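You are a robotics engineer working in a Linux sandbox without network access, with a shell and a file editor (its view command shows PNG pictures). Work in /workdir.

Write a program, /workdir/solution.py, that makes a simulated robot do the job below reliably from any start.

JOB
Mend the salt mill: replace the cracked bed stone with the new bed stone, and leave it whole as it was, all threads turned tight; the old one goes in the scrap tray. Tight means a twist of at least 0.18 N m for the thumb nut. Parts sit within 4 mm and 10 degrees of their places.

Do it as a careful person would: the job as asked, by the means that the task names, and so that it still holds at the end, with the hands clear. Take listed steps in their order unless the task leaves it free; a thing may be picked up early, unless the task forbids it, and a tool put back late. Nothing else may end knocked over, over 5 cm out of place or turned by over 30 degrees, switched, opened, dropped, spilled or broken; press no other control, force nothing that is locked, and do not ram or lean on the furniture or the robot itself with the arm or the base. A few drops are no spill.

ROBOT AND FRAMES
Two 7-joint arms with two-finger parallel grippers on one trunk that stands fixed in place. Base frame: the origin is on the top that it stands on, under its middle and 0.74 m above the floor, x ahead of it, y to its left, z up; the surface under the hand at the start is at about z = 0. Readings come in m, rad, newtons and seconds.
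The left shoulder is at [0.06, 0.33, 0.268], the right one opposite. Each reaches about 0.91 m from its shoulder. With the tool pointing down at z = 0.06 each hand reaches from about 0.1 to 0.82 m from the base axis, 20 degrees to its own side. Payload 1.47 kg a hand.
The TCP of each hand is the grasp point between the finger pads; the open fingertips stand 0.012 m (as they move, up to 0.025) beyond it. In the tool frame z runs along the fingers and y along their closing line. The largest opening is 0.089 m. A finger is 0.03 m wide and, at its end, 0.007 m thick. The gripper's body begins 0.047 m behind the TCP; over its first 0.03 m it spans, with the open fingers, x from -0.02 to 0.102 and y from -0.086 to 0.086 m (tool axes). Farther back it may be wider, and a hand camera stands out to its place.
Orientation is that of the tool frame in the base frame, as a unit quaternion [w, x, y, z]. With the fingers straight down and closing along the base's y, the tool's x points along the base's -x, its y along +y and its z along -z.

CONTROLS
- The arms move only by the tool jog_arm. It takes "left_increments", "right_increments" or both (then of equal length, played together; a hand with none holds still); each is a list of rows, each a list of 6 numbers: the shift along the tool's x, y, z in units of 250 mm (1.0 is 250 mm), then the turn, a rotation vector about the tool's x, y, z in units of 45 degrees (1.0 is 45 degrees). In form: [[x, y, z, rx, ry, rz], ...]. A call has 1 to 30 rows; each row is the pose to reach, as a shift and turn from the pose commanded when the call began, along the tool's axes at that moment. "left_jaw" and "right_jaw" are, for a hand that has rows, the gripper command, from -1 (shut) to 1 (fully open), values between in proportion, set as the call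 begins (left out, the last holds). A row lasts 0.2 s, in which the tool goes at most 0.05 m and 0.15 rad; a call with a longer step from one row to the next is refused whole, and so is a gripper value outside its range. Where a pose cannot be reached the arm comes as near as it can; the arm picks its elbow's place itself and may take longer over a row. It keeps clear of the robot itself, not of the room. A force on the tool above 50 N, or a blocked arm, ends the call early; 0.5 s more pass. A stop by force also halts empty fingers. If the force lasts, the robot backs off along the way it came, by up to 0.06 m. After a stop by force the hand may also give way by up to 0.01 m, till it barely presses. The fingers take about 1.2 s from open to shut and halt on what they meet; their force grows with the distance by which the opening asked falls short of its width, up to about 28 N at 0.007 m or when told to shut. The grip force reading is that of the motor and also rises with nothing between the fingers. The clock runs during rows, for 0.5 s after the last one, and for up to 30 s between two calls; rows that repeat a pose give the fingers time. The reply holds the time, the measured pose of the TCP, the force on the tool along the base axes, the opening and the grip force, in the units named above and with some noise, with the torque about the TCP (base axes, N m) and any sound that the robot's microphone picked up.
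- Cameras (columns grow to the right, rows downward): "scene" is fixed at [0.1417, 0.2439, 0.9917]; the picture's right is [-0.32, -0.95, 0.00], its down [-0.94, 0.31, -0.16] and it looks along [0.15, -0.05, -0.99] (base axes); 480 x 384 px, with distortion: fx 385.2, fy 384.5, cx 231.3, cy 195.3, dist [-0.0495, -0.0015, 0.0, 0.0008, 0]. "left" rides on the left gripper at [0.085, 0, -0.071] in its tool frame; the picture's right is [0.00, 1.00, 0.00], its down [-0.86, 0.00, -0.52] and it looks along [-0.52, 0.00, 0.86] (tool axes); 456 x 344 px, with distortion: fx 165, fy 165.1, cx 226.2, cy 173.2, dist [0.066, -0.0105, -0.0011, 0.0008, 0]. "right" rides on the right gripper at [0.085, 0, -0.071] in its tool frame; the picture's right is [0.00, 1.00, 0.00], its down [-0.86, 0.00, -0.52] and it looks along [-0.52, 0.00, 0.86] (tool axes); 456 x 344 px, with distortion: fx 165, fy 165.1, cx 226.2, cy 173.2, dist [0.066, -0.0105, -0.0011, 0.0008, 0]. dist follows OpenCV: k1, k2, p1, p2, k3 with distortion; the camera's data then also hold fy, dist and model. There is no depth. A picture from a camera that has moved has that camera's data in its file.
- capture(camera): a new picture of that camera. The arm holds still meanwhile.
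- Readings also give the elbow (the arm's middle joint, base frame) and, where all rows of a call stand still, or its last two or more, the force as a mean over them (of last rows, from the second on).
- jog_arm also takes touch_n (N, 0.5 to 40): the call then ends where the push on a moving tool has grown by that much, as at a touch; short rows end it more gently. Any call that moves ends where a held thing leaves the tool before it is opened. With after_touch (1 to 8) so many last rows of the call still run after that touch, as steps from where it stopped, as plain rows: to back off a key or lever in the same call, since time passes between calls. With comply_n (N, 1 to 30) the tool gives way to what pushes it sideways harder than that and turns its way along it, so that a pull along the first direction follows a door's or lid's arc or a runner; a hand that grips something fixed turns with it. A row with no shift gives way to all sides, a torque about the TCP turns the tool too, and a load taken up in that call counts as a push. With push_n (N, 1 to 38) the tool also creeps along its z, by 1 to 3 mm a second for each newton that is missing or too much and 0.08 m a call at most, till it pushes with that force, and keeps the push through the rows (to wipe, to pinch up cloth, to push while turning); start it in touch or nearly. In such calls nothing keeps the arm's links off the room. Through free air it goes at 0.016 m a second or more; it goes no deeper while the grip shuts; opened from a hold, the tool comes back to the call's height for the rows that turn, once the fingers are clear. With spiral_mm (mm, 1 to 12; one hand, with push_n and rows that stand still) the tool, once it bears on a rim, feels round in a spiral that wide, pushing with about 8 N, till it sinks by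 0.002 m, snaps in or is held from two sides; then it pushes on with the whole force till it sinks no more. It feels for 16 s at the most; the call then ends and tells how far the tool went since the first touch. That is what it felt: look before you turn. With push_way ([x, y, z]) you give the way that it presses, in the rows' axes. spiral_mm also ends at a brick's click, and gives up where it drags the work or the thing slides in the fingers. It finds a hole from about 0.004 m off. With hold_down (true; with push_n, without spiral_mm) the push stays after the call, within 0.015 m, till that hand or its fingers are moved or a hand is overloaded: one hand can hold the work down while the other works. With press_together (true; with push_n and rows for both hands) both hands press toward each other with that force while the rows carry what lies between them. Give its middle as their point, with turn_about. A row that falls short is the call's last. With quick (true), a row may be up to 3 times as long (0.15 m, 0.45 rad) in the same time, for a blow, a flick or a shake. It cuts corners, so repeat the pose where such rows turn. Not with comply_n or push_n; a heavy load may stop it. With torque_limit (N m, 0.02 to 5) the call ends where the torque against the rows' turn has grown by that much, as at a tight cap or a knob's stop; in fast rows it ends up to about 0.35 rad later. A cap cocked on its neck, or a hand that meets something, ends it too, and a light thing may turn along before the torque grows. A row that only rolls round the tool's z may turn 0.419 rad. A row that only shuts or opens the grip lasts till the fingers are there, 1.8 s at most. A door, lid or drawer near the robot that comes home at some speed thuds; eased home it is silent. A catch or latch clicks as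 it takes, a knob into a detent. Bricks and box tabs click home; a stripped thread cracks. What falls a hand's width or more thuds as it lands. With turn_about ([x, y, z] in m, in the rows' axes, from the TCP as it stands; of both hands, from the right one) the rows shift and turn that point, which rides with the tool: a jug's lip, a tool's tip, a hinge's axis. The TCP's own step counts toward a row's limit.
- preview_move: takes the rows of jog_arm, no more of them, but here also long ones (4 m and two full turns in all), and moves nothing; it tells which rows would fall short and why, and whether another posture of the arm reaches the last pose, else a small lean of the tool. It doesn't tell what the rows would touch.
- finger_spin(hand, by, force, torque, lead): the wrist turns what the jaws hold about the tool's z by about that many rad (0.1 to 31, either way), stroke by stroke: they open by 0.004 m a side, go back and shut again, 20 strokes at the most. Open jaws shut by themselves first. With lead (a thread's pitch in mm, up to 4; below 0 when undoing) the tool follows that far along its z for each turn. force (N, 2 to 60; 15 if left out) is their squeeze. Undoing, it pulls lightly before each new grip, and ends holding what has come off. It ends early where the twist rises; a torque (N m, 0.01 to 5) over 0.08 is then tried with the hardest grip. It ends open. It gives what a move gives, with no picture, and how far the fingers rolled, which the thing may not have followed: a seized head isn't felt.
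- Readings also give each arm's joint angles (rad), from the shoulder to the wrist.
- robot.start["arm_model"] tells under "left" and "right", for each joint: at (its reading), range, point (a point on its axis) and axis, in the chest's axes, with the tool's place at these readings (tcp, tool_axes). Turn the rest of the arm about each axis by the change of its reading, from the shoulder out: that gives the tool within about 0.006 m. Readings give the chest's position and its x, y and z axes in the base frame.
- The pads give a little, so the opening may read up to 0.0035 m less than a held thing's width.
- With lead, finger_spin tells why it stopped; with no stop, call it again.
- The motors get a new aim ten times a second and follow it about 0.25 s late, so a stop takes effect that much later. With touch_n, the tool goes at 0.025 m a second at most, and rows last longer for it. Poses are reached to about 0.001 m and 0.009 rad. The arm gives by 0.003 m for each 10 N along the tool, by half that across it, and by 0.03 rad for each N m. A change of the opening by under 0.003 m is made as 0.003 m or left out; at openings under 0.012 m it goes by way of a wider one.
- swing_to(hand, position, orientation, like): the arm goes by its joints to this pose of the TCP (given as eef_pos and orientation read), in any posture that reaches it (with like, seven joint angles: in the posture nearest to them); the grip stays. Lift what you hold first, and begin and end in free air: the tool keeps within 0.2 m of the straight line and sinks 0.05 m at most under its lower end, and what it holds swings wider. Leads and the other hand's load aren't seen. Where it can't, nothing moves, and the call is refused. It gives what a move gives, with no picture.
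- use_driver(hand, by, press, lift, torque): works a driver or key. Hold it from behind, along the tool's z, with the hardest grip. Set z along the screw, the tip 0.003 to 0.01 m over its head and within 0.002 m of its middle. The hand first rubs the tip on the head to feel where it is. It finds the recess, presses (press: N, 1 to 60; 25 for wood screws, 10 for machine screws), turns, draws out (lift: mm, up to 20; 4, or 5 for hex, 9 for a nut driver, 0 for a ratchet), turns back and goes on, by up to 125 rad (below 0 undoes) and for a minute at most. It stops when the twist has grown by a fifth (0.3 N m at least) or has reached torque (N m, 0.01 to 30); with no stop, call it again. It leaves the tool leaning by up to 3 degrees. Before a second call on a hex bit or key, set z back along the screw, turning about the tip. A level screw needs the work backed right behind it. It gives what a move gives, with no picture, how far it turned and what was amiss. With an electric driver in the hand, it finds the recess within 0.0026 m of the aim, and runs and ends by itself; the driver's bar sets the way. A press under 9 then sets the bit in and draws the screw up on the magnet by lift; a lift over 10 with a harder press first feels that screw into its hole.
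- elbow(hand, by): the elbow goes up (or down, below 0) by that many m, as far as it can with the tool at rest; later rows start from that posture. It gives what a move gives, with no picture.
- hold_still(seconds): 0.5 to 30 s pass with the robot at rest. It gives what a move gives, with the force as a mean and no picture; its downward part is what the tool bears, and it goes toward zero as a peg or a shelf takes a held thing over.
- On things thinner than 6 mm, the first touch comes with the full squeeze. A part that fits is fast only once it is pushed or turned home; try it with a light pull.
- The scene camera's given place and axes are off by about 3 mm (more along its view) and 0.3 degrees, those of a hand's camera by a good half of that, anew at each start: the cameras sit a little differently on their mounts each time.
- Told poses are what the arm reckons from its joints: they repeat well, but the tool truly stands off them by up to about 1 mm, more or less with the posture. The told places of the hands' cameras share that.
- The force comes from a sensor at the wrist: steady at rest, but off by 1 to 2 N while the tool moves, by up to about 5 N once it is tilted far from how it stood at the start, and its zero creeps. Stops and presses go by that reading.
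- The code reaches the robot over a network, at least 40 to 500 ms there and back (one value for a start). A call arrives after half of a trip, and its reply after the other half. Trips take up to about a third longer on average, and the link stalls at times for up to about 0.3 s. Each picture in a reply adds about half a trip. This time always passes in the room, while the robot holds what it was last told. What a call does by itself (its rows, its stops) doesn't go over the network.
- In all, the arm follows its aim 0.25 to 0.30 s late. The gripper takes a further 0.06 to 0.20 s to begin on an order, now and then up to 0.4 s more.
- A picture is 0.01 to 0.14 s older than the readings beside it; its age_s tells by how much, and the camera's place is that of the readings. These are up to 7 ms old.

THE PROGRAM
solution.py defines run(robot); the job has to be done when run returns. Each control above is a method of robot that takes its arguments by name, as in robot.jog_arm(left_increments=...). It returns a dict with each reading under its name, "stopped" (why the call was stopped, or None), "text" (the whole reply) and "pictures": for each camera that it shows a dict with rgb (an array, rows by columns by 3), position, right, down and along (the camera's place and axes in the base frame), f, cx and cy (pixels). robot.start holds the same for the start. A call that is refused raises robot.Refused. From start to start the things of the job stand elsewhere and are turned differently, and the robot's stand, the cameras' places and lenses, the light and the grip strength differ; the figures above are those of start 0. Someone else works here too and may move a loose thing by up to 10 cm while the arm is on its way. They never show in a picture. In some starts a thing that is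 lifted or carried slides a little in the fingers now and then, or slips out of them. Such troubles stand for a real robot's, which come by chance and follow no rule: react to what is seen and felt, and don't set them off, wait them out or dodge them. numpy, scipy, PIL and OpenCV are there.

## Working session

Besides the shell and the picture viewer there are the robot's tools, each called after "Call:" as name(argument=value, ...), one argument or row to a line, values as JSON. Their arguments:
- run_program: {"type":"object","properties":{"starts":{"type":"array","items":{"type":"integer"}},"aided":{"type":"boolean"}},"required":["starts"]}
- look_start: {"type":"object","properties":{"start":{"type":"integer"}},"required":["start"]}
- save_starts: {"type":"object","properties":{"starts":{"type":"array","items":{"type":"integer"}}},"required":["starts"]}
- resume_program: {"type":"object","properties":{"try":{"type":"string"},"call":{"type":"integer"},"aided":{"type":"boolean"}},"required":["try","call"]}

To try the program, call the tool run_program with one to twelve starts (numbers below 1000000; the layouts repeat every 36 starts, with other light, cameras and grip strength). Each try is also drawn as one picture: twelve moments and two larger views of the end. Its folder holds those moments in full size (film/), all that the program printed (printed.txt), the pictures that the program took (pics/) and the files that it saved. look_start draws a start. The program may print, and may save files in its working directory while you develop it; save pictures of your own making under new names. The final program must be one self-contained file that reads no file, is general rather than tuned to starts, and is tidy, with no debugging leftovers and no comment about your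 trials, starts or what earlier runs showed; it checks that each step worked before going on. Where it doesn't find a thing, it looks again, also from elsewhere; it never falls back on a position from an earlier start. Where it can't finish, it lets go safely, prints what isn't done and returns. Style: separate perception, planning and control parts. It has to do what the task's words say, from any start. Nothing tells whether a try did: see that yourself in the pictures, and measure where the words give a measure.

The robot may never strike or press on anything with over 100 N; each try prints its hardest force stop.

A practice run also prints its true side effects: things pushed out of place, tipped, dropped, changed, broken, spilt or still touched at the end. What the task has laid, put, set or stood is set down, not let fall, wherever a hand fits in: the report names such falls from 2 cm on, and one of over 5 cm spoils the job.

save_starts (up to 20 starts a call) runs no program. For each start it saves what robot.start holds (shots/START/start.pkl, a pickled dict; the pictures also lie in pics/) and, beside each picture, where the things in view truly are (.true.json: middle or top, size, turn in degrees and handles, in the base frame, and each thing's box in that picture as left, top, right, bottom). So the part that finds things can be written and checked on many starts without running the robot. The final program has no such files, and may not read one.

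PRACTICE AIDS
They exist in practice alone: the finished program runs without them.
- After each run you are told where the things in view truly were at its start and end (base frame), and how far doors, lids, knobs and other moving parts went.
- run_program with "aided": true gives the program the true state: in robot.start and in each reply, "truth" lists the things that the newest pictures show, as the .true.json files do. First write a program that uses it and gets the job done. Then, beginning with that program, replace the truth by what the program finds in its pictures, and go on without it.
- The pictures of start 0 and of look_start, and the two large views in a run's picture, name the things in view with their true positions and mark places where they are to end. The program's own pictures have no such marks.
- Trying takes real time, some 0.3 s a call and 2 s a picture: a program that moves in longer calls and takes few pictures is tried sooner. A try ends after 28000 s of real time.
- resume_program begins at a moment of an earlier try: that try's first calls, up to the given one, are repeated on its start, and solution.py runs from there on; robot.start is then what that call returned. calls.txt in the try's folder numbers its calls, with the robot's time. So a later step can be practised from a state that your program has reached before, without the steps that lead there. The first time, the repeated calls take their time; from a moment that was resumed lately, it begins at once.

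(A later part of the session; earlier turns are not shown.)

View /workdir/dev/v.png

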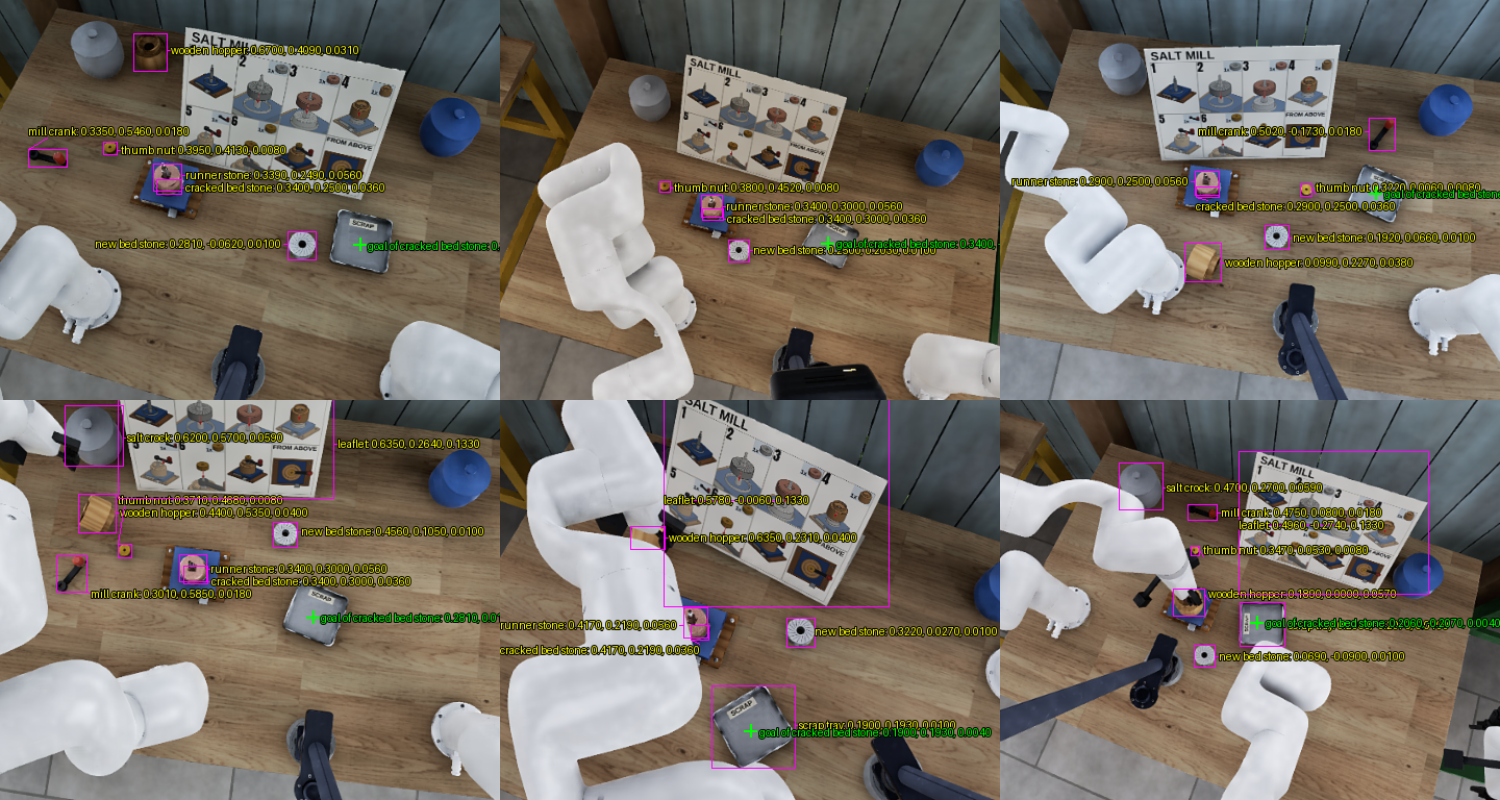

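```bash
cd /workdir && export OMP_NUM_THREADS=1 OPENBLAS_NUM_THREADS=1 && sed -n '/DROP/,$p' runs/048_start17/log.txt | cut -c1-250 | head -44; sed -n '/DROP/,$p' runs/048_start14/log.txt | cut -c1-200 | head -30
```

```text
DROP hopper [306. 176. 128.]
   201.3 jog_arm r n=3 {'right_jaw': 1.0} p=[0.3229, 0.098, 0.175] yaw=-120 F=[-0.2, -0.5, -0.3] Tz=-0.01 g=0.089 q=[0.6, 0.2, 0.4, 2.0, -0.1, 1.0, 0.0] heard: thud
   203.7 jog_arm r n=1 {'right_jaw': -1.0} p=[0.3233, 0.098, 0.1748] yaw=-120 F=[0.1, -0.2, -0.3] Tz=0.0 g=0.0 q=[0.6, 0.2, 0.4, 2.0, -0.1, 1.0, 0.0]
   206.1 jog_arm r n=1 {'right_jaw': 1.0} p=[0.3232, 0.098, 0.1747] yaw=-120 F=[0.0, 0.0, -0.3] Tz=-0.01 g=0.089 q=[0.6, 0.2, 0.4, 2.0, -0.1, 1.0, 0.0]
Mishap: the hopper left the fingers.
   207.4 jog_arm r n=1 {'right_jaw': 1.0} p=[0.3232, 0.098, 0.1747] yaw=-120 F=[0.1, -0.5, -0.2] Tz=0.01 g=0.089 q=[0.6, 0.2, 0.4, 2.0, -0.1, 1.0, 0.0]
        view 9
      find_fallen hopper -> None ev 0.17 0.9s
      find_fallen hopper -> [109.4, 256.6, 38.5, 341.1, 0.0, 90.0] ev 0.72 2.4s
   218.7 jog_arm r n=23  p=[0.1055, -0.627, 0.3997] yaw=-174 F=[0.2, -0.3, 0.0] Tz=0.0 g=0.089 q=[-0.1, -0.9, -0.7, 2.0, -0.5, 1.9, -0.8]
Mishap: the right arm has no clear way to where it is needed.
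   224.5 jog_arm l n=16  p=[-0.0119, 0.517, 0.3995] yaw=166 F=[-0.2, 0.3, 0.1] Tz=0.02 g=0.089 q=[1.6, -1.6, 0.1, 2.0, 0.4, 2.8, 1.7]
Mishap: the left arm has no clear way to where it is needed.
  preview: right hand would fall short: row 16, 17 (row 16: the arm would meet the other arm; short by 0.03 m and 0.0 rad; another posture of the arm reaches the last pose)
  preview: right hand would fall short: row 14, 15, 16, 17 (row 14: the arm would meet the other arm; short by 0.009 m and 0.017 rad; another posture of the arm reaches the last pose)
  preview: right hand would fall short: row 16, 17 (row 16: the arm would meet the other arm; short by 0.03 m and 0.0 rad; another posture of the arm reaches the last pose)
   228.6 jog_arm r n=1 {'right_jaw': 1.0} p=[0.1046, -0.6272, 0.3994] yaw=-174 F=[0.2, -0.5, -0.2] Tz=0.0 g=0.089 q=[-0.1, -0.9, -0.7, 2.0, -0.6, 1.9, -0.8]
   232.2 swing_t r n=0  p=[0.0979, 0.2268, 0.359] yaw=71 F=[0.1, 0.0, 0.0] Tz=0.0 g=0.089 q=[0.9, 0.2, 0.6, 1.5, -0.2, 1.3, -2.8]
   234.2 jog_arm r n=5  p=[0.0999, 0.2263, 0.2049] yaw=71 F=[0.1, -0.6, -0.1] Tz=0.01 g=0.089 q=[0.9, 0.2, 0.6, 1.9, -0.2, 0.9, -2.7] right hand out of reach, approached as far as the arm can: row 5 (row 5: the arm would meet the other arm; short by 
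   235.4 jog_arm r n=2  p=[0.0998, 0.2263, 0.2052] yaw=71 F=[0.0, -0.4, -0.2] Tz=0.0 g=0.089 q=[0.9, 0.2, 0.6, 1.9, -0.2, 0.9, -2.7] right hand out of reach, approached as far as the arm can: row 1 (row 1: the arm would meet the other arm; short by 0
Mishap: the arm fell short of a pose.
  preview: right hand would fall short: row 16, 17 (row 16: the arm would meet the other arm; short by 0.03 m and 0.0 rad; another posture of the arm reaches the last pose)
  preview: right hand would fall short: row 16, 17 (row 16: the arm would meet the other arm; short by 0.03 m and 0.0 rad; another posture of the arm reaches the last pose)
   238.9 jog_arm r n=4 {'right_jaw': 1.0} p=[0.1002, 0.2259, 0.3598] yaw=71 F=[0.5, -0.8, -0.5] Tz=0.02 g=0.089 q=[0.9, 0.2, 0.7, 1.5, -0.2, 1.3, -2.8]
   240.1 swing_t r n=0  p=[0.0987, 0.2268, 0.3602] yaw=71 F=[0.2, -0.6, -0.3] Tz=0.01 g=0.089 q=[0.9, 0.2, 0.7, 1.5, -0.2, 1.3, -2.8]
   242.2 jog_arm r n=5  p=[0.0996, 0.2262, 0.2064] yaw=71 F=[0.1, -0.6, -0.1] Tz=0.02 g=0.089 q=[0.9, 0.2, 0.7, 1.9, -0.3, 0.9, -2.7] right hand out of reach, approached as far as the arm can: row 5 (row 5: the arm would meet the other arm; short by 
   243.5 jog_arm r n=2  p=[0.0993, 0.2262, 0.2053] yaw=71 F=[0.0, -0.6, -0.2] Tz=0.0 g=0.089 q=[0.9, 0.2, 0.7, 1.9, -0.3, 0.9, -2.7] right hand out of reach, approached as far as the arm can: row 1 (row 1: the arm would meet the other arm; short by 0
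Mishap: the arm fell short of a pose.
  preview: right hand would fall short: row 15, 16, 17 (row 15: the arm would meet the other arm; short by 0.043 m and 0.0 rad; no clear posture reaches the last pose from here)
  preview: right hand would fall short: row 15, 16, 17 (row 15: the arm would meet the other arm; short by 0.043 m and 0.0 rad; no clear posture reaches the last pose from here)
   246.9 jog_arm r n=4 {'right_jaw': 1.0} p=[0.0997, 0.2262, 0.3605] yaw=71 F=[0.2, -0.4, -0.2] Tz=0.01 g=0.089 q=[0.9, 0.2, 0.7, 1.5, -0.2, 1.3, -2.8]
   253.2 swing_t r n=0  p=[0.1049, 0.2259, 0.36] yaw=161 F=[0.1, -0.5, -0.1] Tz=-0.01 g=0.089 q=[1.4, 0.3, 0.1, 1.3, 0.2, 1.5, 1.7]
   254.6 jog_arm r n=5  p=[0.105, 0.2258, 0.3105] yaw=161 F=[0.1, -0.7, 0.0] Tz=-0.01 g=0.089 q=[1.4, 0.2, 0.1, 1.5, 0.2, 1.4, 1.7] right hand out of reach, approached as far as the arm can: row 2 (row 2: the arm would meet the other arm; short by 0.
   255.8 jog_arm r n=7  p=[0.1051, 0.2259, 0.3108] yaw=161 F=[0.2, -0.5, -0.1] Tz=-0.01 g=0.089 q=[1.4, 0.2, 0.1, 1.5, 0.2, 1.4, 1.7] right hand out of reach, approached as far as the arm can: row 1 (row 1: the arm would meet the other arm; short by 
Mishap: the arm fell short of a pose.
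  preview: right hand would fall short: row 3, 4, 5, 6, 7, 8, 9, 10, 11, 12, 13, 14, 15, 16, 17 (row 3: the arm would meet the other arm; short by 0.011 m and 0.0 rad; no clear posture reaches the last pose from here)
  preview: right hand would fall short: row 3, 4, 5, 6, 7, 8, 9, 10, 11, 12, 13, 14, 15, 16, 17 (row 3: the arm would meet the other arm; short by 0.011 m and 0.0 rad; no clear posture reaches the last pose from here)
  preview: right hand would fall short: row 3, 4, 5, 6, 7, 8, 9, 10, 11, 12, 13, 14, 15, 16, 17 (row 3: the arm would meet the other arm; short by 0.011 m and 0.0 rad; no clear posture reaches the last pose from here)
  preview: right hand would fall short: row 3, 4, 5, 6, 7, 8, 9, 10, 11, 12, 13, 14, 15, 16, 17 (row 3: the arm would meet the other arm; short by 0.011 m and 0.0 rad; no clear posture reaches the last pose from here)
  preview: right hand would fall short: row 10, 11, 12, 13, 14, 15, 16, 17 (row 10: the arm would meet the other arm; short by 0.02 m and 0.0 rad; no clear posture reaches the last pose from here)
  preview: right hand would fall short: row 10, 11, 12, 13, 14, 15, 16, 17 (row 10: the arm would meet the other arm; short by 0.02 m and 0.0 rad; no clear posture reaches the last pose from here)
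   261.2 jog_arm r n=5  p=[0.0952, 0.118, 0.3] yaw=161 F=[-0.2, -0.3, -0.4] Tz=0.0 g=0.089 q=[1.4, -0.1, 0.1, 1.9, 0.0, 1.3, 1.8]
  preview: right hand would fall short: row 17 (row 17: the arm would meet the robot's body; short by 0.034 m and 0.0 rad; no clear posture reaches the last pose from here)
  preview: right hand would fall short: row 17 (row 17: the arm would meet the robot's body; short by 0.034 m and 0.0 rad; no clear posture reaches the last pose from here)
DROP hopper [387. 283. 127.]
   186.0 jog_arm l n=3 {'left_jaw': 1.0} p=[0.3879, 0.3006, 0.176] yaw=-173 F=[0.4, 0.3, -0.2] Tz=0.0 g=0.0889 q=[-0.0, -0.4, 0.1, 2.6, 0.0, 1.0, 0.2]
   188.3 jog_arm l n=1 {'left_jaw': -1.0} p=[0.3881, 0.3003, 0.1761] yaw=-173 F=[0.6, 0.3, -0.1] Tz=0.0 g=0.0 q=[-0.0, -0.4, 0.1, 2.6, 0.0, 1.0, 0.2]
   190.6 jog_arm l n=1 {'left_jaw': 1.0} p=[0.3881, 0.3003, 0.176] yaw=-173 F=[0.4, 0.2, 0.0] Tz=-0.01 g=0.0889 q=[-0.0, -0.4, 0.1, 2.6, 0.0, 1.0, 0.2]
Mishap: the hopper left the fingers.
   191.7 jog_arm l n=1 {'left_jaw': 1.0} p=[0.3881, 0.3003, 0.176] yaw=-173 F=[0.4, 0.0, -0.2] Tz=-0.01 g=0.0889 q=[-0.0, -0.4, 0.1, 2.6, 0.0, 1.0, 0.2]
        view 9
      find_fallen hopper -> None ev 0.24 0.9s
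      find_fallen hopper -> None ev 0.20 0.9s
   196.8 jog_arm l n=3 {'left_jaw': 1.0} p=[0.4178, 0.3041, 0.2596] yaw=-173 F=[-0.2, -0.2, -0.6] Tz=0.0 g=0.0889 q=[-0.0, -0.4, 0.1, 2.3, 0.0, 1.2, 0.2]
        view 10
      find_fallen hopper -> None ev 0.24 1.5s
      find_fallen hopper -> None ev 0.20 1.5s
   204.8 jog_arm l n=10 {'left_jaw': 1.0} p=[0.3927, 0.3307, 0.2599] yaw=-99 F=[0.0, 0.3, -0.3] Tz=-0.01 g=0.0889 q=[-0.3, -0.5, 0.2, 2.4, 0.1, 1.2, 1.3]
        view 11
      find_fallen hopper -> None ev 0.29 1.5s
      find_fallen hopper -> [670.4, 407.3, 0.0, -38.0, 0.0, 0.0] ev 0.52 1.7s
   215.6 jog_arm l n=25  p=[-0.1281, 0.2626, 0.4001] yaw=101 F=[0.1, 0.1, -0.3] Tz=0.0 g=0.0889 q=[1.1, -1.3, 0.4, 2.1, 0.6, 2.2, 0.2]
Mishap: the left arm has no clear way to where it is needed.
   217.4 jog_arm r n=1  p=[0.2681, -0.6939, 0.3991] yaw=-100 F=[0.1, 0.1, -0.2] Tz=0.0 g=0.0889 q=[-0.2, -0.2, -0.7, 1.7, -0.2, 1.6, -2.3]
Mishap: the right arm has no clear way to where it is needed.
   219.6 jog_arm l n=3  p=[-0.1399, 0.3307, 0.4002] yaw=81 F=[0.2, 0.1, -0.5] Tz=0.0 g=0.0889 q=[1.3, -1.4, 0.4, 2.1, 0.6, 2.3, 0.1]
Mishap: the left arm has no clear way to where it is needed.
   221.4 jog_arm r n=1  p=[0.2683, -0.6949, 0.4004] yaw=-100 F=[0.0, 0.2, -0.2] Tz=0.0 g=0.0889 q=[-0.2, -0.2, -0.7, 1.7, -0.2, 1.6, -2.3]
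Mishap: the right arm has no clear way to where it is needed.
   223.2 jog_arm l n=1  p=[-0.1399, 0.3306, 0.4009] yaw=81 F=[0.2, 0.0, -0.4] Tz=0.0 g=0.0889 q=[1.3, -1.4, 0.4, 2.1, 0.6, 2.3, 0.1]
Mishap: the left arm has no clear way to where it is needed.
   225.0 jog_arm r n=1  p=[0.2684, -0.6949, 0.4003] yaw=-100 F=[0.1, 0.1, 0.0] Tz=0.0 g=0.0889 q=[-0.2, -0.2, -0.7, 1.7, -0.2, 1.6, -2.3]
Mishap: the right arm has no clear way to where it is needed.
   229.6 jog_arm l n=16  p=[-0.2034, 0.1878, 0.2993] yaw=-39 F=[0.1, 0.2, -0.2] Tz=0.0 g=0.0889 q=[1.8, -0.8, 0.6, 2.4, 0.4, 1.5, -1.6]
```

```bash
cd /workdir; ls; wc -l src/*.py; cat src/a_head.py; grep -n "def \|^class " src/b_see.py src/c_plan.py
```

```text
dev
pics
runs
shots
solution.py
src
start0
   152 src/a_head.py
   583 src/b_see.py
   446 src/c_plan.py
   701 src/d_control.py
  1882 total
"""Mend the salt mill: strip it, scrap the cracked bed stone, fit the new one and rebuild it.

Lengths are in metres and angles in radians, in the robot's base frame.
A *place* is (x, y, z, yaw, pitch, roll): the middle of a thing's underside, and how it is turned.
A *pose* of a hand is (x, y, z, yaw, tilt): its TCP, the bearing that its camera looks along,
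and how far it leans away from the camera's side.
"""
from collections import namedtuple
from contextlib import suppress
from dataclasses import dataclass
from functools import partial
from itertools import chain, islice, product
from operator import itemgetter

import cv2
import numpy as np
from scipy.linalg import block_diag
from scipy.spatial.transform import Rotation

# =============================================================================================
# The things of the job, and geometry that all parts share
# =============================================================================================


@dataclass(frozen=True)
class Part:
    """A loose part of the mill, and how the fingers take it."""
    name: str
    radius: float        # of its round body
    height: float
    seat: float          # height of its underside on the mill
    width: float         # between the pads
    opening: float       # of the fingers on their way to it
    grip_up: float       # TCP over its underside
    grip_ahead: float = 0.0
    tilt: float = 0.0    # bed stones lie too deep for an upright hand: its palm would meet the spindle
    fits: int = 0        # in how many turns it goes on the spindle; 0 for any

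    @property
    def hover(self):
        """The TCP's height where ways begin and end: the part clears the spindle, and a stretched arm still reaches."""
        return min(0.14 + self.grip_up, 0.176)

    @property
    def footprint(self):
        """The radius of table that it takes up round its middle."""
        return 0.05 if self is CRANK else self.radius

    @property
    def barrel(self):
        """The middle and the radius of a round piece that it can be taken by however it lies."""
        if self is CRANK:
            return np.array([KNOB_REACH, 0.0, 0.022]), KNOB_RADIUS
        return np.array([0.0, 0.0, {NUT: 0.0107, HOPPER: 0.024}.get(self, self.height / 2)]), self.radius

    @property
    def balls(self):
        """Balls (x, y, z, radius) in its own frame that stand for it while it is carried."""
        return [(0.0, 0.0, self.radius, self.radius)] + [(KNOB_REACH, 0.0, 0.019, 0.018)] * (self is CRANK)


NUT = Part('thumb nut', 0.014, 0.016, 0.100, 0.0275, 0.046, 0.0270)
CRANK = Part('crank', 0.012, 0.012, 0.088, 0.014, 0.036, 0.0270, grip_ahead=0.031, fits=1)
HOPPER = Part('hopper', 0.0385, 0.061, 0.026, 0.077, 0.0888, 0.048)
RUNNER = Part('runner stone', 0.0275, 0.020, 0.046, 0.055, 0.072, 0.027, fits=4)
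OLD_STONE = Part('cracked bed stone', 0.028, 0.020, 0.026, 0.056, 0.072, 0.0343, 0.005, np.radians(35))
NEW_STONE = Part('new bed stone', 0.028, 0.020, 0.026, 0.056, 0.072, 0.0343, 0.005, np.radians(35))

SPINDLE_TOP = 0.116
THREAD_LENGTH, PITCH = 0.006, 0.001
TIGHT = 0.18               # N m
KNOB_REACH, KNOB_RADIUS, KNOB_TOP = 0.070, 0.011, 0.036     # from the underside of the crank's hub
BASE_HALF, BASE_TOP = 0.052, 0.026
PLATE_HALF, PLATE_TOP = (0.075, 0.060), 0.006
TRAY_HALF, TRAY_RIM, TRAY_FLOOR = 0.060, 0.020, 0.004
LEAFLET_HALF, LEAFLET_HIGH, LEAFLET_LEAN, LEAFLET_DEEP = 0.21, 0.265, 0.148, 0.193
FURROWS = 18               # on a bed stone's top
FULL_OPENING = 0.0888
CLUTTER_TOP = 0.125        # crocks and other things that are no part of the job stay under this height
CELL = 0.006               # of maps of the table
MOST_TILT = 1.22           # of a hand that stands a part on the table
LEVEL = 0.12               # a part that leans by less counts as upright


def wrap(angle):
    return (angle + np.pi) % (2 * np.pi) - np.pi


def turn_z(angle):
    """Rotation matrices about the vertical."""
    c, s = np.cos(angle), np.sin(angle)
    o = np.zeros_like(c)
    return np.stack([c, -s, o, s, c, o, o, o, o + 1], -1).reshape(np.shape(c) + (3, 3))


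def axes_of(place):
    return Rotation.from_euler('ZYX', place[..., 3:]).as_matrix()


def place_of(position, axes):
    return np.r_[position, Rotation.from_matrix(axes).as_euler('ZYX')]


def spun(place, angle):
    """A place turned about the thing's own axis."""
    return place_of(place[:3], axes_of(place) @ turn_z(angle))


def end_for_end(place, length):
    """The place of a thing that is turned over within a length along its axis."""
    axes = axes_of(place)
    return place_of(place[:3] + length * axes[:, 2], axes * [1, -1, -1])


def placed(points, place):
    """Where a thing's own points are when it stands at a place, or at each of many."""
    return points @ np.swapaxes(axes_of(place), -1, -2) + place[..., None, :3]


def lean_of(place):
    """The angle between a thing's own up and the vertical."""
    return np.arccos(np.cos(place[4]) * np.cos(place[5]))


def attitude(pose):
    """The tool's axes, as columns, for hand poses."""
    pose = np.asarray(pose, float)
    c, s = np.cos(pose[..., 4]), np.sin(pose[..., 4])
    o = np.zeros_like(c)
    lean = np.stack([-c, o, -s, o, o + 1, o, s, o, -c], -1).reshape(np.shape(c) + (3, 3))
    return turn_z(pose[..., 3]) @ lean


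def pose_of(position, axes):
    """The hand pose for a TCP and the tool's axes."""
    yaw = np.arctan2(-axes[0, 1], axes[1, 1])
    fingers = axes[:, 2] @ turn_z(yaw)
    return np.r_[position, yaw, np.arctan2(-fingers[0], -fingers[2])]


def at_height(pose, z):
    """A copy of poses or places with another z."""
    moved = np.array(pose, float)
    moved[..., 2] = z
    return moved


def fingertip(gap):
    """How far the fingertips stand beyond the TCP: the fingers swing on links."""
    return np.sqrt(0.055 ** 2 - (gap / 2 - 0.0089) ** 2) - 0.030


src/b_see.py:22:def lathe(profile, colours, sides=32, at=(0.0, 0.0)):
src/b_see.py:34:def block(half, bottom, top, colours, at=(0.0, 0.0)):
src/b_see.py:38:def loft(rings, colours):
src/b_see.py:45:class Shape:
src/b_see.py:48:    def __init__(self, spacing, main_colour, *bodies):
src/b_see.py:90:    def raised(self, z):
src/b_see.py:93:    def facing(self, places, eye, facets=slice(None)):
src/b_see.py:97:    def hides(self, place, eye, points):
src/b_see.py:108:def bed_stone(colour, hole):
src/b_see.py:112:def leaflet():
src/b_see.py:144:def fingers(gap):
src/b_see.py:156:class View:
src/b_see.py:160:    def __init__(self, picture, error, balls, hand=None, held=None):
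src/b_see.py:177:    def eye(self):
src/b_see.py:181:    def pixels(self, points, error=None):
src/b_see.py:194:    def ground_points(self):
src/b_see.py:202:    def shows(self, points, others=()):
src/b_see.py:214:    def mask(self, others=()):
src/b_see.py:220:    def sample(image, pixels):
src/b_see.py:226:    def table_tone(self):
src/b_see.py:237:    def likeness(self, colour):
src/b_see.py:245:    def resemblance(self, shape, places, mask):
src/b_see.py:247:        def mean(image, points, counted):
src/b_see.py:256:    def outline(self, shape, place, others):
src/b_see.py:263:    def edges(self, shape, place, reach, others):
src/b_see.py:287:def fit(shape, place, slack, views, others=(), reaches=(5, 3, 2, 2), mount_slack=np.zeros((0, 6))):
src/b_see.py:314:def evidence(shape, place, views, others):
src/b_see.py:334:def guesses(shape, places, views, others, count=4):
src/b_see.py:338:    def scores(places):
src/b_see.py:342:    def middles(places):
src/b_see.py:359:def spread(shape, middle, radius, views, turns):
src/b_see.py:369:def resting(shape, turn):
src/b_see.py:376:def yaws(count, symmetry=1, roll=0.0):
src/b_see.py:380:class Eyes:
src/b_see.py:391:    def __init__(self, room):
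src/b_see.py:395:    def things(self, views, *but):
src/b_see.py:403:    def best(self, shape, places, slack, views, least=LIKELY):
src/b_see.py:415:    def guess(self, shape, turns, views, area):
src/b_see.py:421:    def seek(self, shape, views, area=WORK_AREA, least=SURE):
src/b_see.py:425:    def follow(self, shape, views, expected):
src/b_see.py:432:    def put_mill(self, place):
src/b_see.py:436:    def find_mill(self, views):
src/b_see.py:443:    def survey(self, views):
src/b_see.py:456:    def calibrate(self, views):
src/b_see.py:466:    def bareness(self, views, middle, radius):
src/b_see.py:474:    def map_table(self, views):
src/b_see.py:482:    def is_bare(self, view, middle, radius):
src/b_see.py:489:    def find(self, part, view, expected):
src/b_see.py:496:    def find_fallen(self, part, view, near, radius=0.16):
src/b_see.py:511:    def rests(self, part, view, near, radius):
src/b_see.py:528:    def lying(self, shape, turns, view, middle):
src/b_see.py:537:    def way_up(self, part, place, view, expected):
src/b_see.py:548:    def face_merit(self, part, place, view):
src/b_see.py:562:    def turned(self, part, place, view, yaw):
src/b_see.py:572:    def find_held(self, part, view, expected, yaw):
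src/c_plan.py:6:class Chain:
src/c_plan.py:10:    def __init__(self, model, chest):
src/c_plan.py:20:    def forward(self, q):
src/c_plan.py:31:    def solve(self, q, poses, steps, keep_swivel=False):
src/c_plan.py:46:    def track(self, q, paths):
src/c_plan.py:56:    def postures(self, poses):
src/c_plan.py:71:    def balls(self, q, hand):
src/c_plan.py:86:def hand_balls(gap):
src/c_plan.py:97:def solid(place, top, ahead=0.0, half=(0.0, 0.0), radius=0.0):
src/c_plan.py:103:def distance_to(solids, balls):
src/c_plan.py:113:class Room:
src/c_plan.py:116:    def __init__(self):
src/c_plan.py:124:    def is_on_axis(self, place):
src/c_plan.py:127:    def is_mounted(self, part):
src/c_plan.py:130:    def is_seated(self, part):
src/c_plan.py:136:    def is_scrapped(self, part):
src/c_plan.py:142:    def ground(self, points):
src/c_plan.py:150:    def clutter_gap(self, balls):
src/c_plan.py:158:    def fixed_balls(self):
src/c_plan.py:164:    def solids(self, ignore=()):
src/c_plan.py:190:    def leaflet_and_wall(self):
src/c_plan.py:203:    def clearance(self, balls, ignore=()):
src/c_plan.py:212:def grasp_poses(part, place, yaws=None, offset=None):
src/c_plan.py:222:def righting_tilt(place, poses):
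src/c_plan.py:229:def is_endwise(place, poses):
src/c_plan.py:234:def taking_poses(part, place, yaws=None):
src/c_plan.py:239:    def poses_about(middle, yaws, width, depth, behind):
src/c_plan.py:255:class Way:
src/c_plan.py:264:class Planner:
src/c_plan.py:269:    def __init__(self, chain, room):
src/c_plan.py:273:    def bar(self, pose):
src/c_plan.py:276:    def strain(self, q, hand, ignore=()):
src/c_plan.py:290:    def stances(self, targets, hover, hand, ignore=()):
src/c_plan.py:303:    def effort(self, resting_arm):
src/c_plan.py:315:    def spin_range(self, q, pose, hand):
src/c_plan.py:322:    def ways(self, q, pose, targets, hover, hand, ignore=(), extra_cost=0.0):
src/c_plan.py:335:    def jogged_ways(self, q, pose, targets, hover, hand, ignore, extra_cost):
src/c_plan.py:356:    def path(self, start, end, heights, hover, curved):
src/c_plan.py:366:    def swung_ways(self, q, pose, target, posture, hover, hand, cost):
src/c_plan.py:380:    def detours(self, q, pose, target, hand):
src/c_plan.py:388:    def ways_to_rest(self, q, pose, other_foot):
src/c_plan.py:414:    def way_out(self, part, middle):
src/c_plan.py:422:    def spots(self, part, taker_foot, tried):
```

```bash
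cd /workdir; grep -n "def \|^class " src/d_control.py; cat dev/build.py; cat dev/t18.py; cat dev/ed.py; cat dev/log.sh
```

```text
6:class Mishap(Exception):
10:class OutOfReach(Mishap):
14:class Arm:
18:    def __init__(self, robot, side, room):
31:    def read(self, reply):
39:    def pose(self):
43:    def held_place(self):
48:    def held_place(self, place):
52:    def hold(self):
57:    def depth(self):
61:    def hand(self, gap=None):
66:    def balls(self):
69:    def order(self, control, **arguments):
77:    def rows(self, poses):
85:    def jog(self, rows, opening=None, **options):
99:    def settle(self, position, axes):
105:    def follow(self, path, opening=None, step=STEP, **options):
116:    def is_at(self, pose):
120:    def arrive(self, pose):
126:    def move(self, path, opening=None, step=STEP):
132:    def feel(self, pose, force=4.0):
140:    def rise(self, z, step=STEP):
144:    def can_follow(self, path):
150:    def go(self, way, opening=None):
167:    def roll(self, angle, lead=0.0, rate=ROLL, **options):
176:    def tighten(self, angle, twist):
185:    def search_hole(self, force):
190:    def grip(self, part, place):
205:    def release(self, opening):
211:class Job:
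217:    def __init__(self, robot):
230:    def steps(self):
239:    def attempt(self, step):
250:    def back_off(self):
258:    def give_up(self):
268:    def stand_clear(self):
275:    def swap_arms(self):
279:    def take_way(self, ways, opening=None):
285:    def travel(self, targets, hover, ignore=(), extra_cost=0.0, opening=None):
303:    def ways_to_rest(self):
306:    def hand_over(self):
311:    def choose_arm(self):
322:    def view(self, camera, picture):
331:    def look(self, camera=None):
335:    def look_round(self, middle):
348:    def survey_views(self):
361:    def survey(self):
369:    def search(self, find, middle):
377:    def get_ready(self):
398:    def find(self, part, view, near):
401:    def locate(self, part, near):
403:        def find(view):
411:    def locate_tray(self):
414:    def move(self, part, put):
430:    def go_to_mill(self, targets, hover, extra_cost=0.0, opening=None):
435:    def take(self, part):
451:    def take_hold(self, part):
466:    def close_in(self, part):
489:    def drag(self, part):
507:    def aim_again(self, part, target, leeway):
519:    def seat_poses(self, part, hold):
528:    def onward_cost(self, part, grips):
542:    def check_hold(self, view):
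550:    def set_down(self, target, floor):
562:    def lay_aside(self, part, for_other_arm=False):
586:    def scrap(self, part):
600:    def lower_on_spindle(self, part, seat):
622:    def mount(self, part):
632:    def spin_range(self):
638:    def regrip_nut(self, angle, turns_up):
647:    def unscrew(self):
667:    def screw_on(self, part):
693:def run(robot):
"""build.py [stub] [final] [last=N] [resume=run:step] [hook=file]"""
import sys,os,glob
a=dict((x.split('=')+[1])[:2] for x in sys.argv[1:]); R=lambda f: open('/workdir/'+f).read()
s=R('src/a_head.py')+(R('src/b_see.py') if os.path.exists('/workdir/src/b_see.py') else '')+R('src/c_plan.py')+R('src/d_control.py')
if 'final' not in a:
    res=None
    if 'resume' in a:
        r,k=a['resume'].split(':'); res=(glob.glob(f'/workdir/runs/{r}*')[0],int(k))
        line=[l for l in open(res[0]+'/log.txt') if l.startswith(f'== step {k} ')][0]; t=float(line.split(' at ')[1].split()[0])
        print(res[0],line.strip(),[l.strip() for l in open(res[0]+'/calls.txt') if abs(float(l.split()[1])-t)<0.11])
    s+=f"\nCALL_LIMIT={a.get('calls',650)}; TIME_LIMIT={a.get('secs',2400)}; LAST_STEP={a.get('last',99)}; RESUME={res!r}\n"
    if 'stub' in a: s+=R('dev/stub.py')+'\nEyes=StubEyes\n'
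    s+=R('dev/tail.py')
    if 'hook' in a: s+=R(a['hook'])
open('/workdir/solution.py','w').write(s); compile(s,'solution.py','exec')
"""find_fallen against the truth, on all stored views of parts that lie over"""
exec(open('/workdir/dev/vw.py').read().split("if __name__")[0])
k,n=int(sys.argv[1]),int(sys.argv[2]); want=sys.argv[3:] ; good=bad=0; seen=set()
for i,f in enumerate(sorted(glob.glob('/workdir/runs/0[3-9]*/view*.pkl'))):
    if i%n!=k: continue
    name=f.split('runs/')[1][:-4]; v=load(name)
    part=next((p for p in TRUE_NAME if p.name[:5] in v['step']),None)
    if not v['truth'] or v['held'] or part is None or want and not any(w in part.name for w in want): continue
    t=next((t for t in v['truth'] if t['name']==TRUE_NAME[part]),None)
    if t is None or t.get('tilt',0)<10 or t['centre'][2]<-0.1: continue
    key=(name[:12],tuple(v['pose'].round(2)))
    if key in seen: continue
    seen.add(key)
    v,w,eyes=setup(name); sh=SHAPES[part]; near=eyes.room.places.pop(part,None)
    if near is None or os.environ.get('BLIND'): near=np.r_[np.array(t['centre'][:2])+0.03,0.1,0,0,0]
    t0=time.time(); b=eyes.find_fallen(part,w,near)
    err=np.inf if b is None else np.linalg.norm(placed(sh.middle[None],b)[0]-t['centre'])*1000
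    tilt=None if b is None else np.degrees(lean_of(b))
    ok=err<7 and abs(tilt-t['tilt'])<20 ; good+=ok; bad+=not ok
    if not ok: print(name,part.name,'z %.2f'%v['pose'][2],'err %.0f'%err,'tilt',t['tilt'],tilt and round(tilt),b is not None and round(float(evidence(sh,b,[w],eyes.things([w],sh))),2),'%.1fs'%(time.time()-t0),flush=True)
print('good',good,'bad',bad)
B='/workdir/src/b_see.py'; A='/workdir/src/a_head.py'; D='/workdir/src/d_control.py'; C='/workdir/src/c_plan.py'
def sub(f,a,b):
    s=open(f).read(); assert s.count(a)==1,(f,a,s.count(a)); open(f,'w').write(s.replace(a,b))
def between(f,a,b,new):
    s=open(f).read(); i=s.index(a); j=s.index(b,i); open(f,'w').write(s[:i]+new+s[j:])
# log.sh run [from-step] [to-step]: compact log
awk -v a="${2:-0}" -v b="${3:-99}" '/^== step/{k=$3} k>=a && k<=b' runs/$1*/log.txt | sed -E "s/; the commanded[^s]*.*//; s/ q=\[[^]]*\]//; s/'(left|right)_jaw'/jaw/; s/jog_arm //; s/'name': //; s/'size': \[[^]]*\], //; s/, 'foot_top_z.*//; s/stopped in //; s/stops so far: [0-9]*, the hardest at [0-9]* N//; s/the force on the tool changed by as much as was asked/TOUCH/" | cut -c1-230
```

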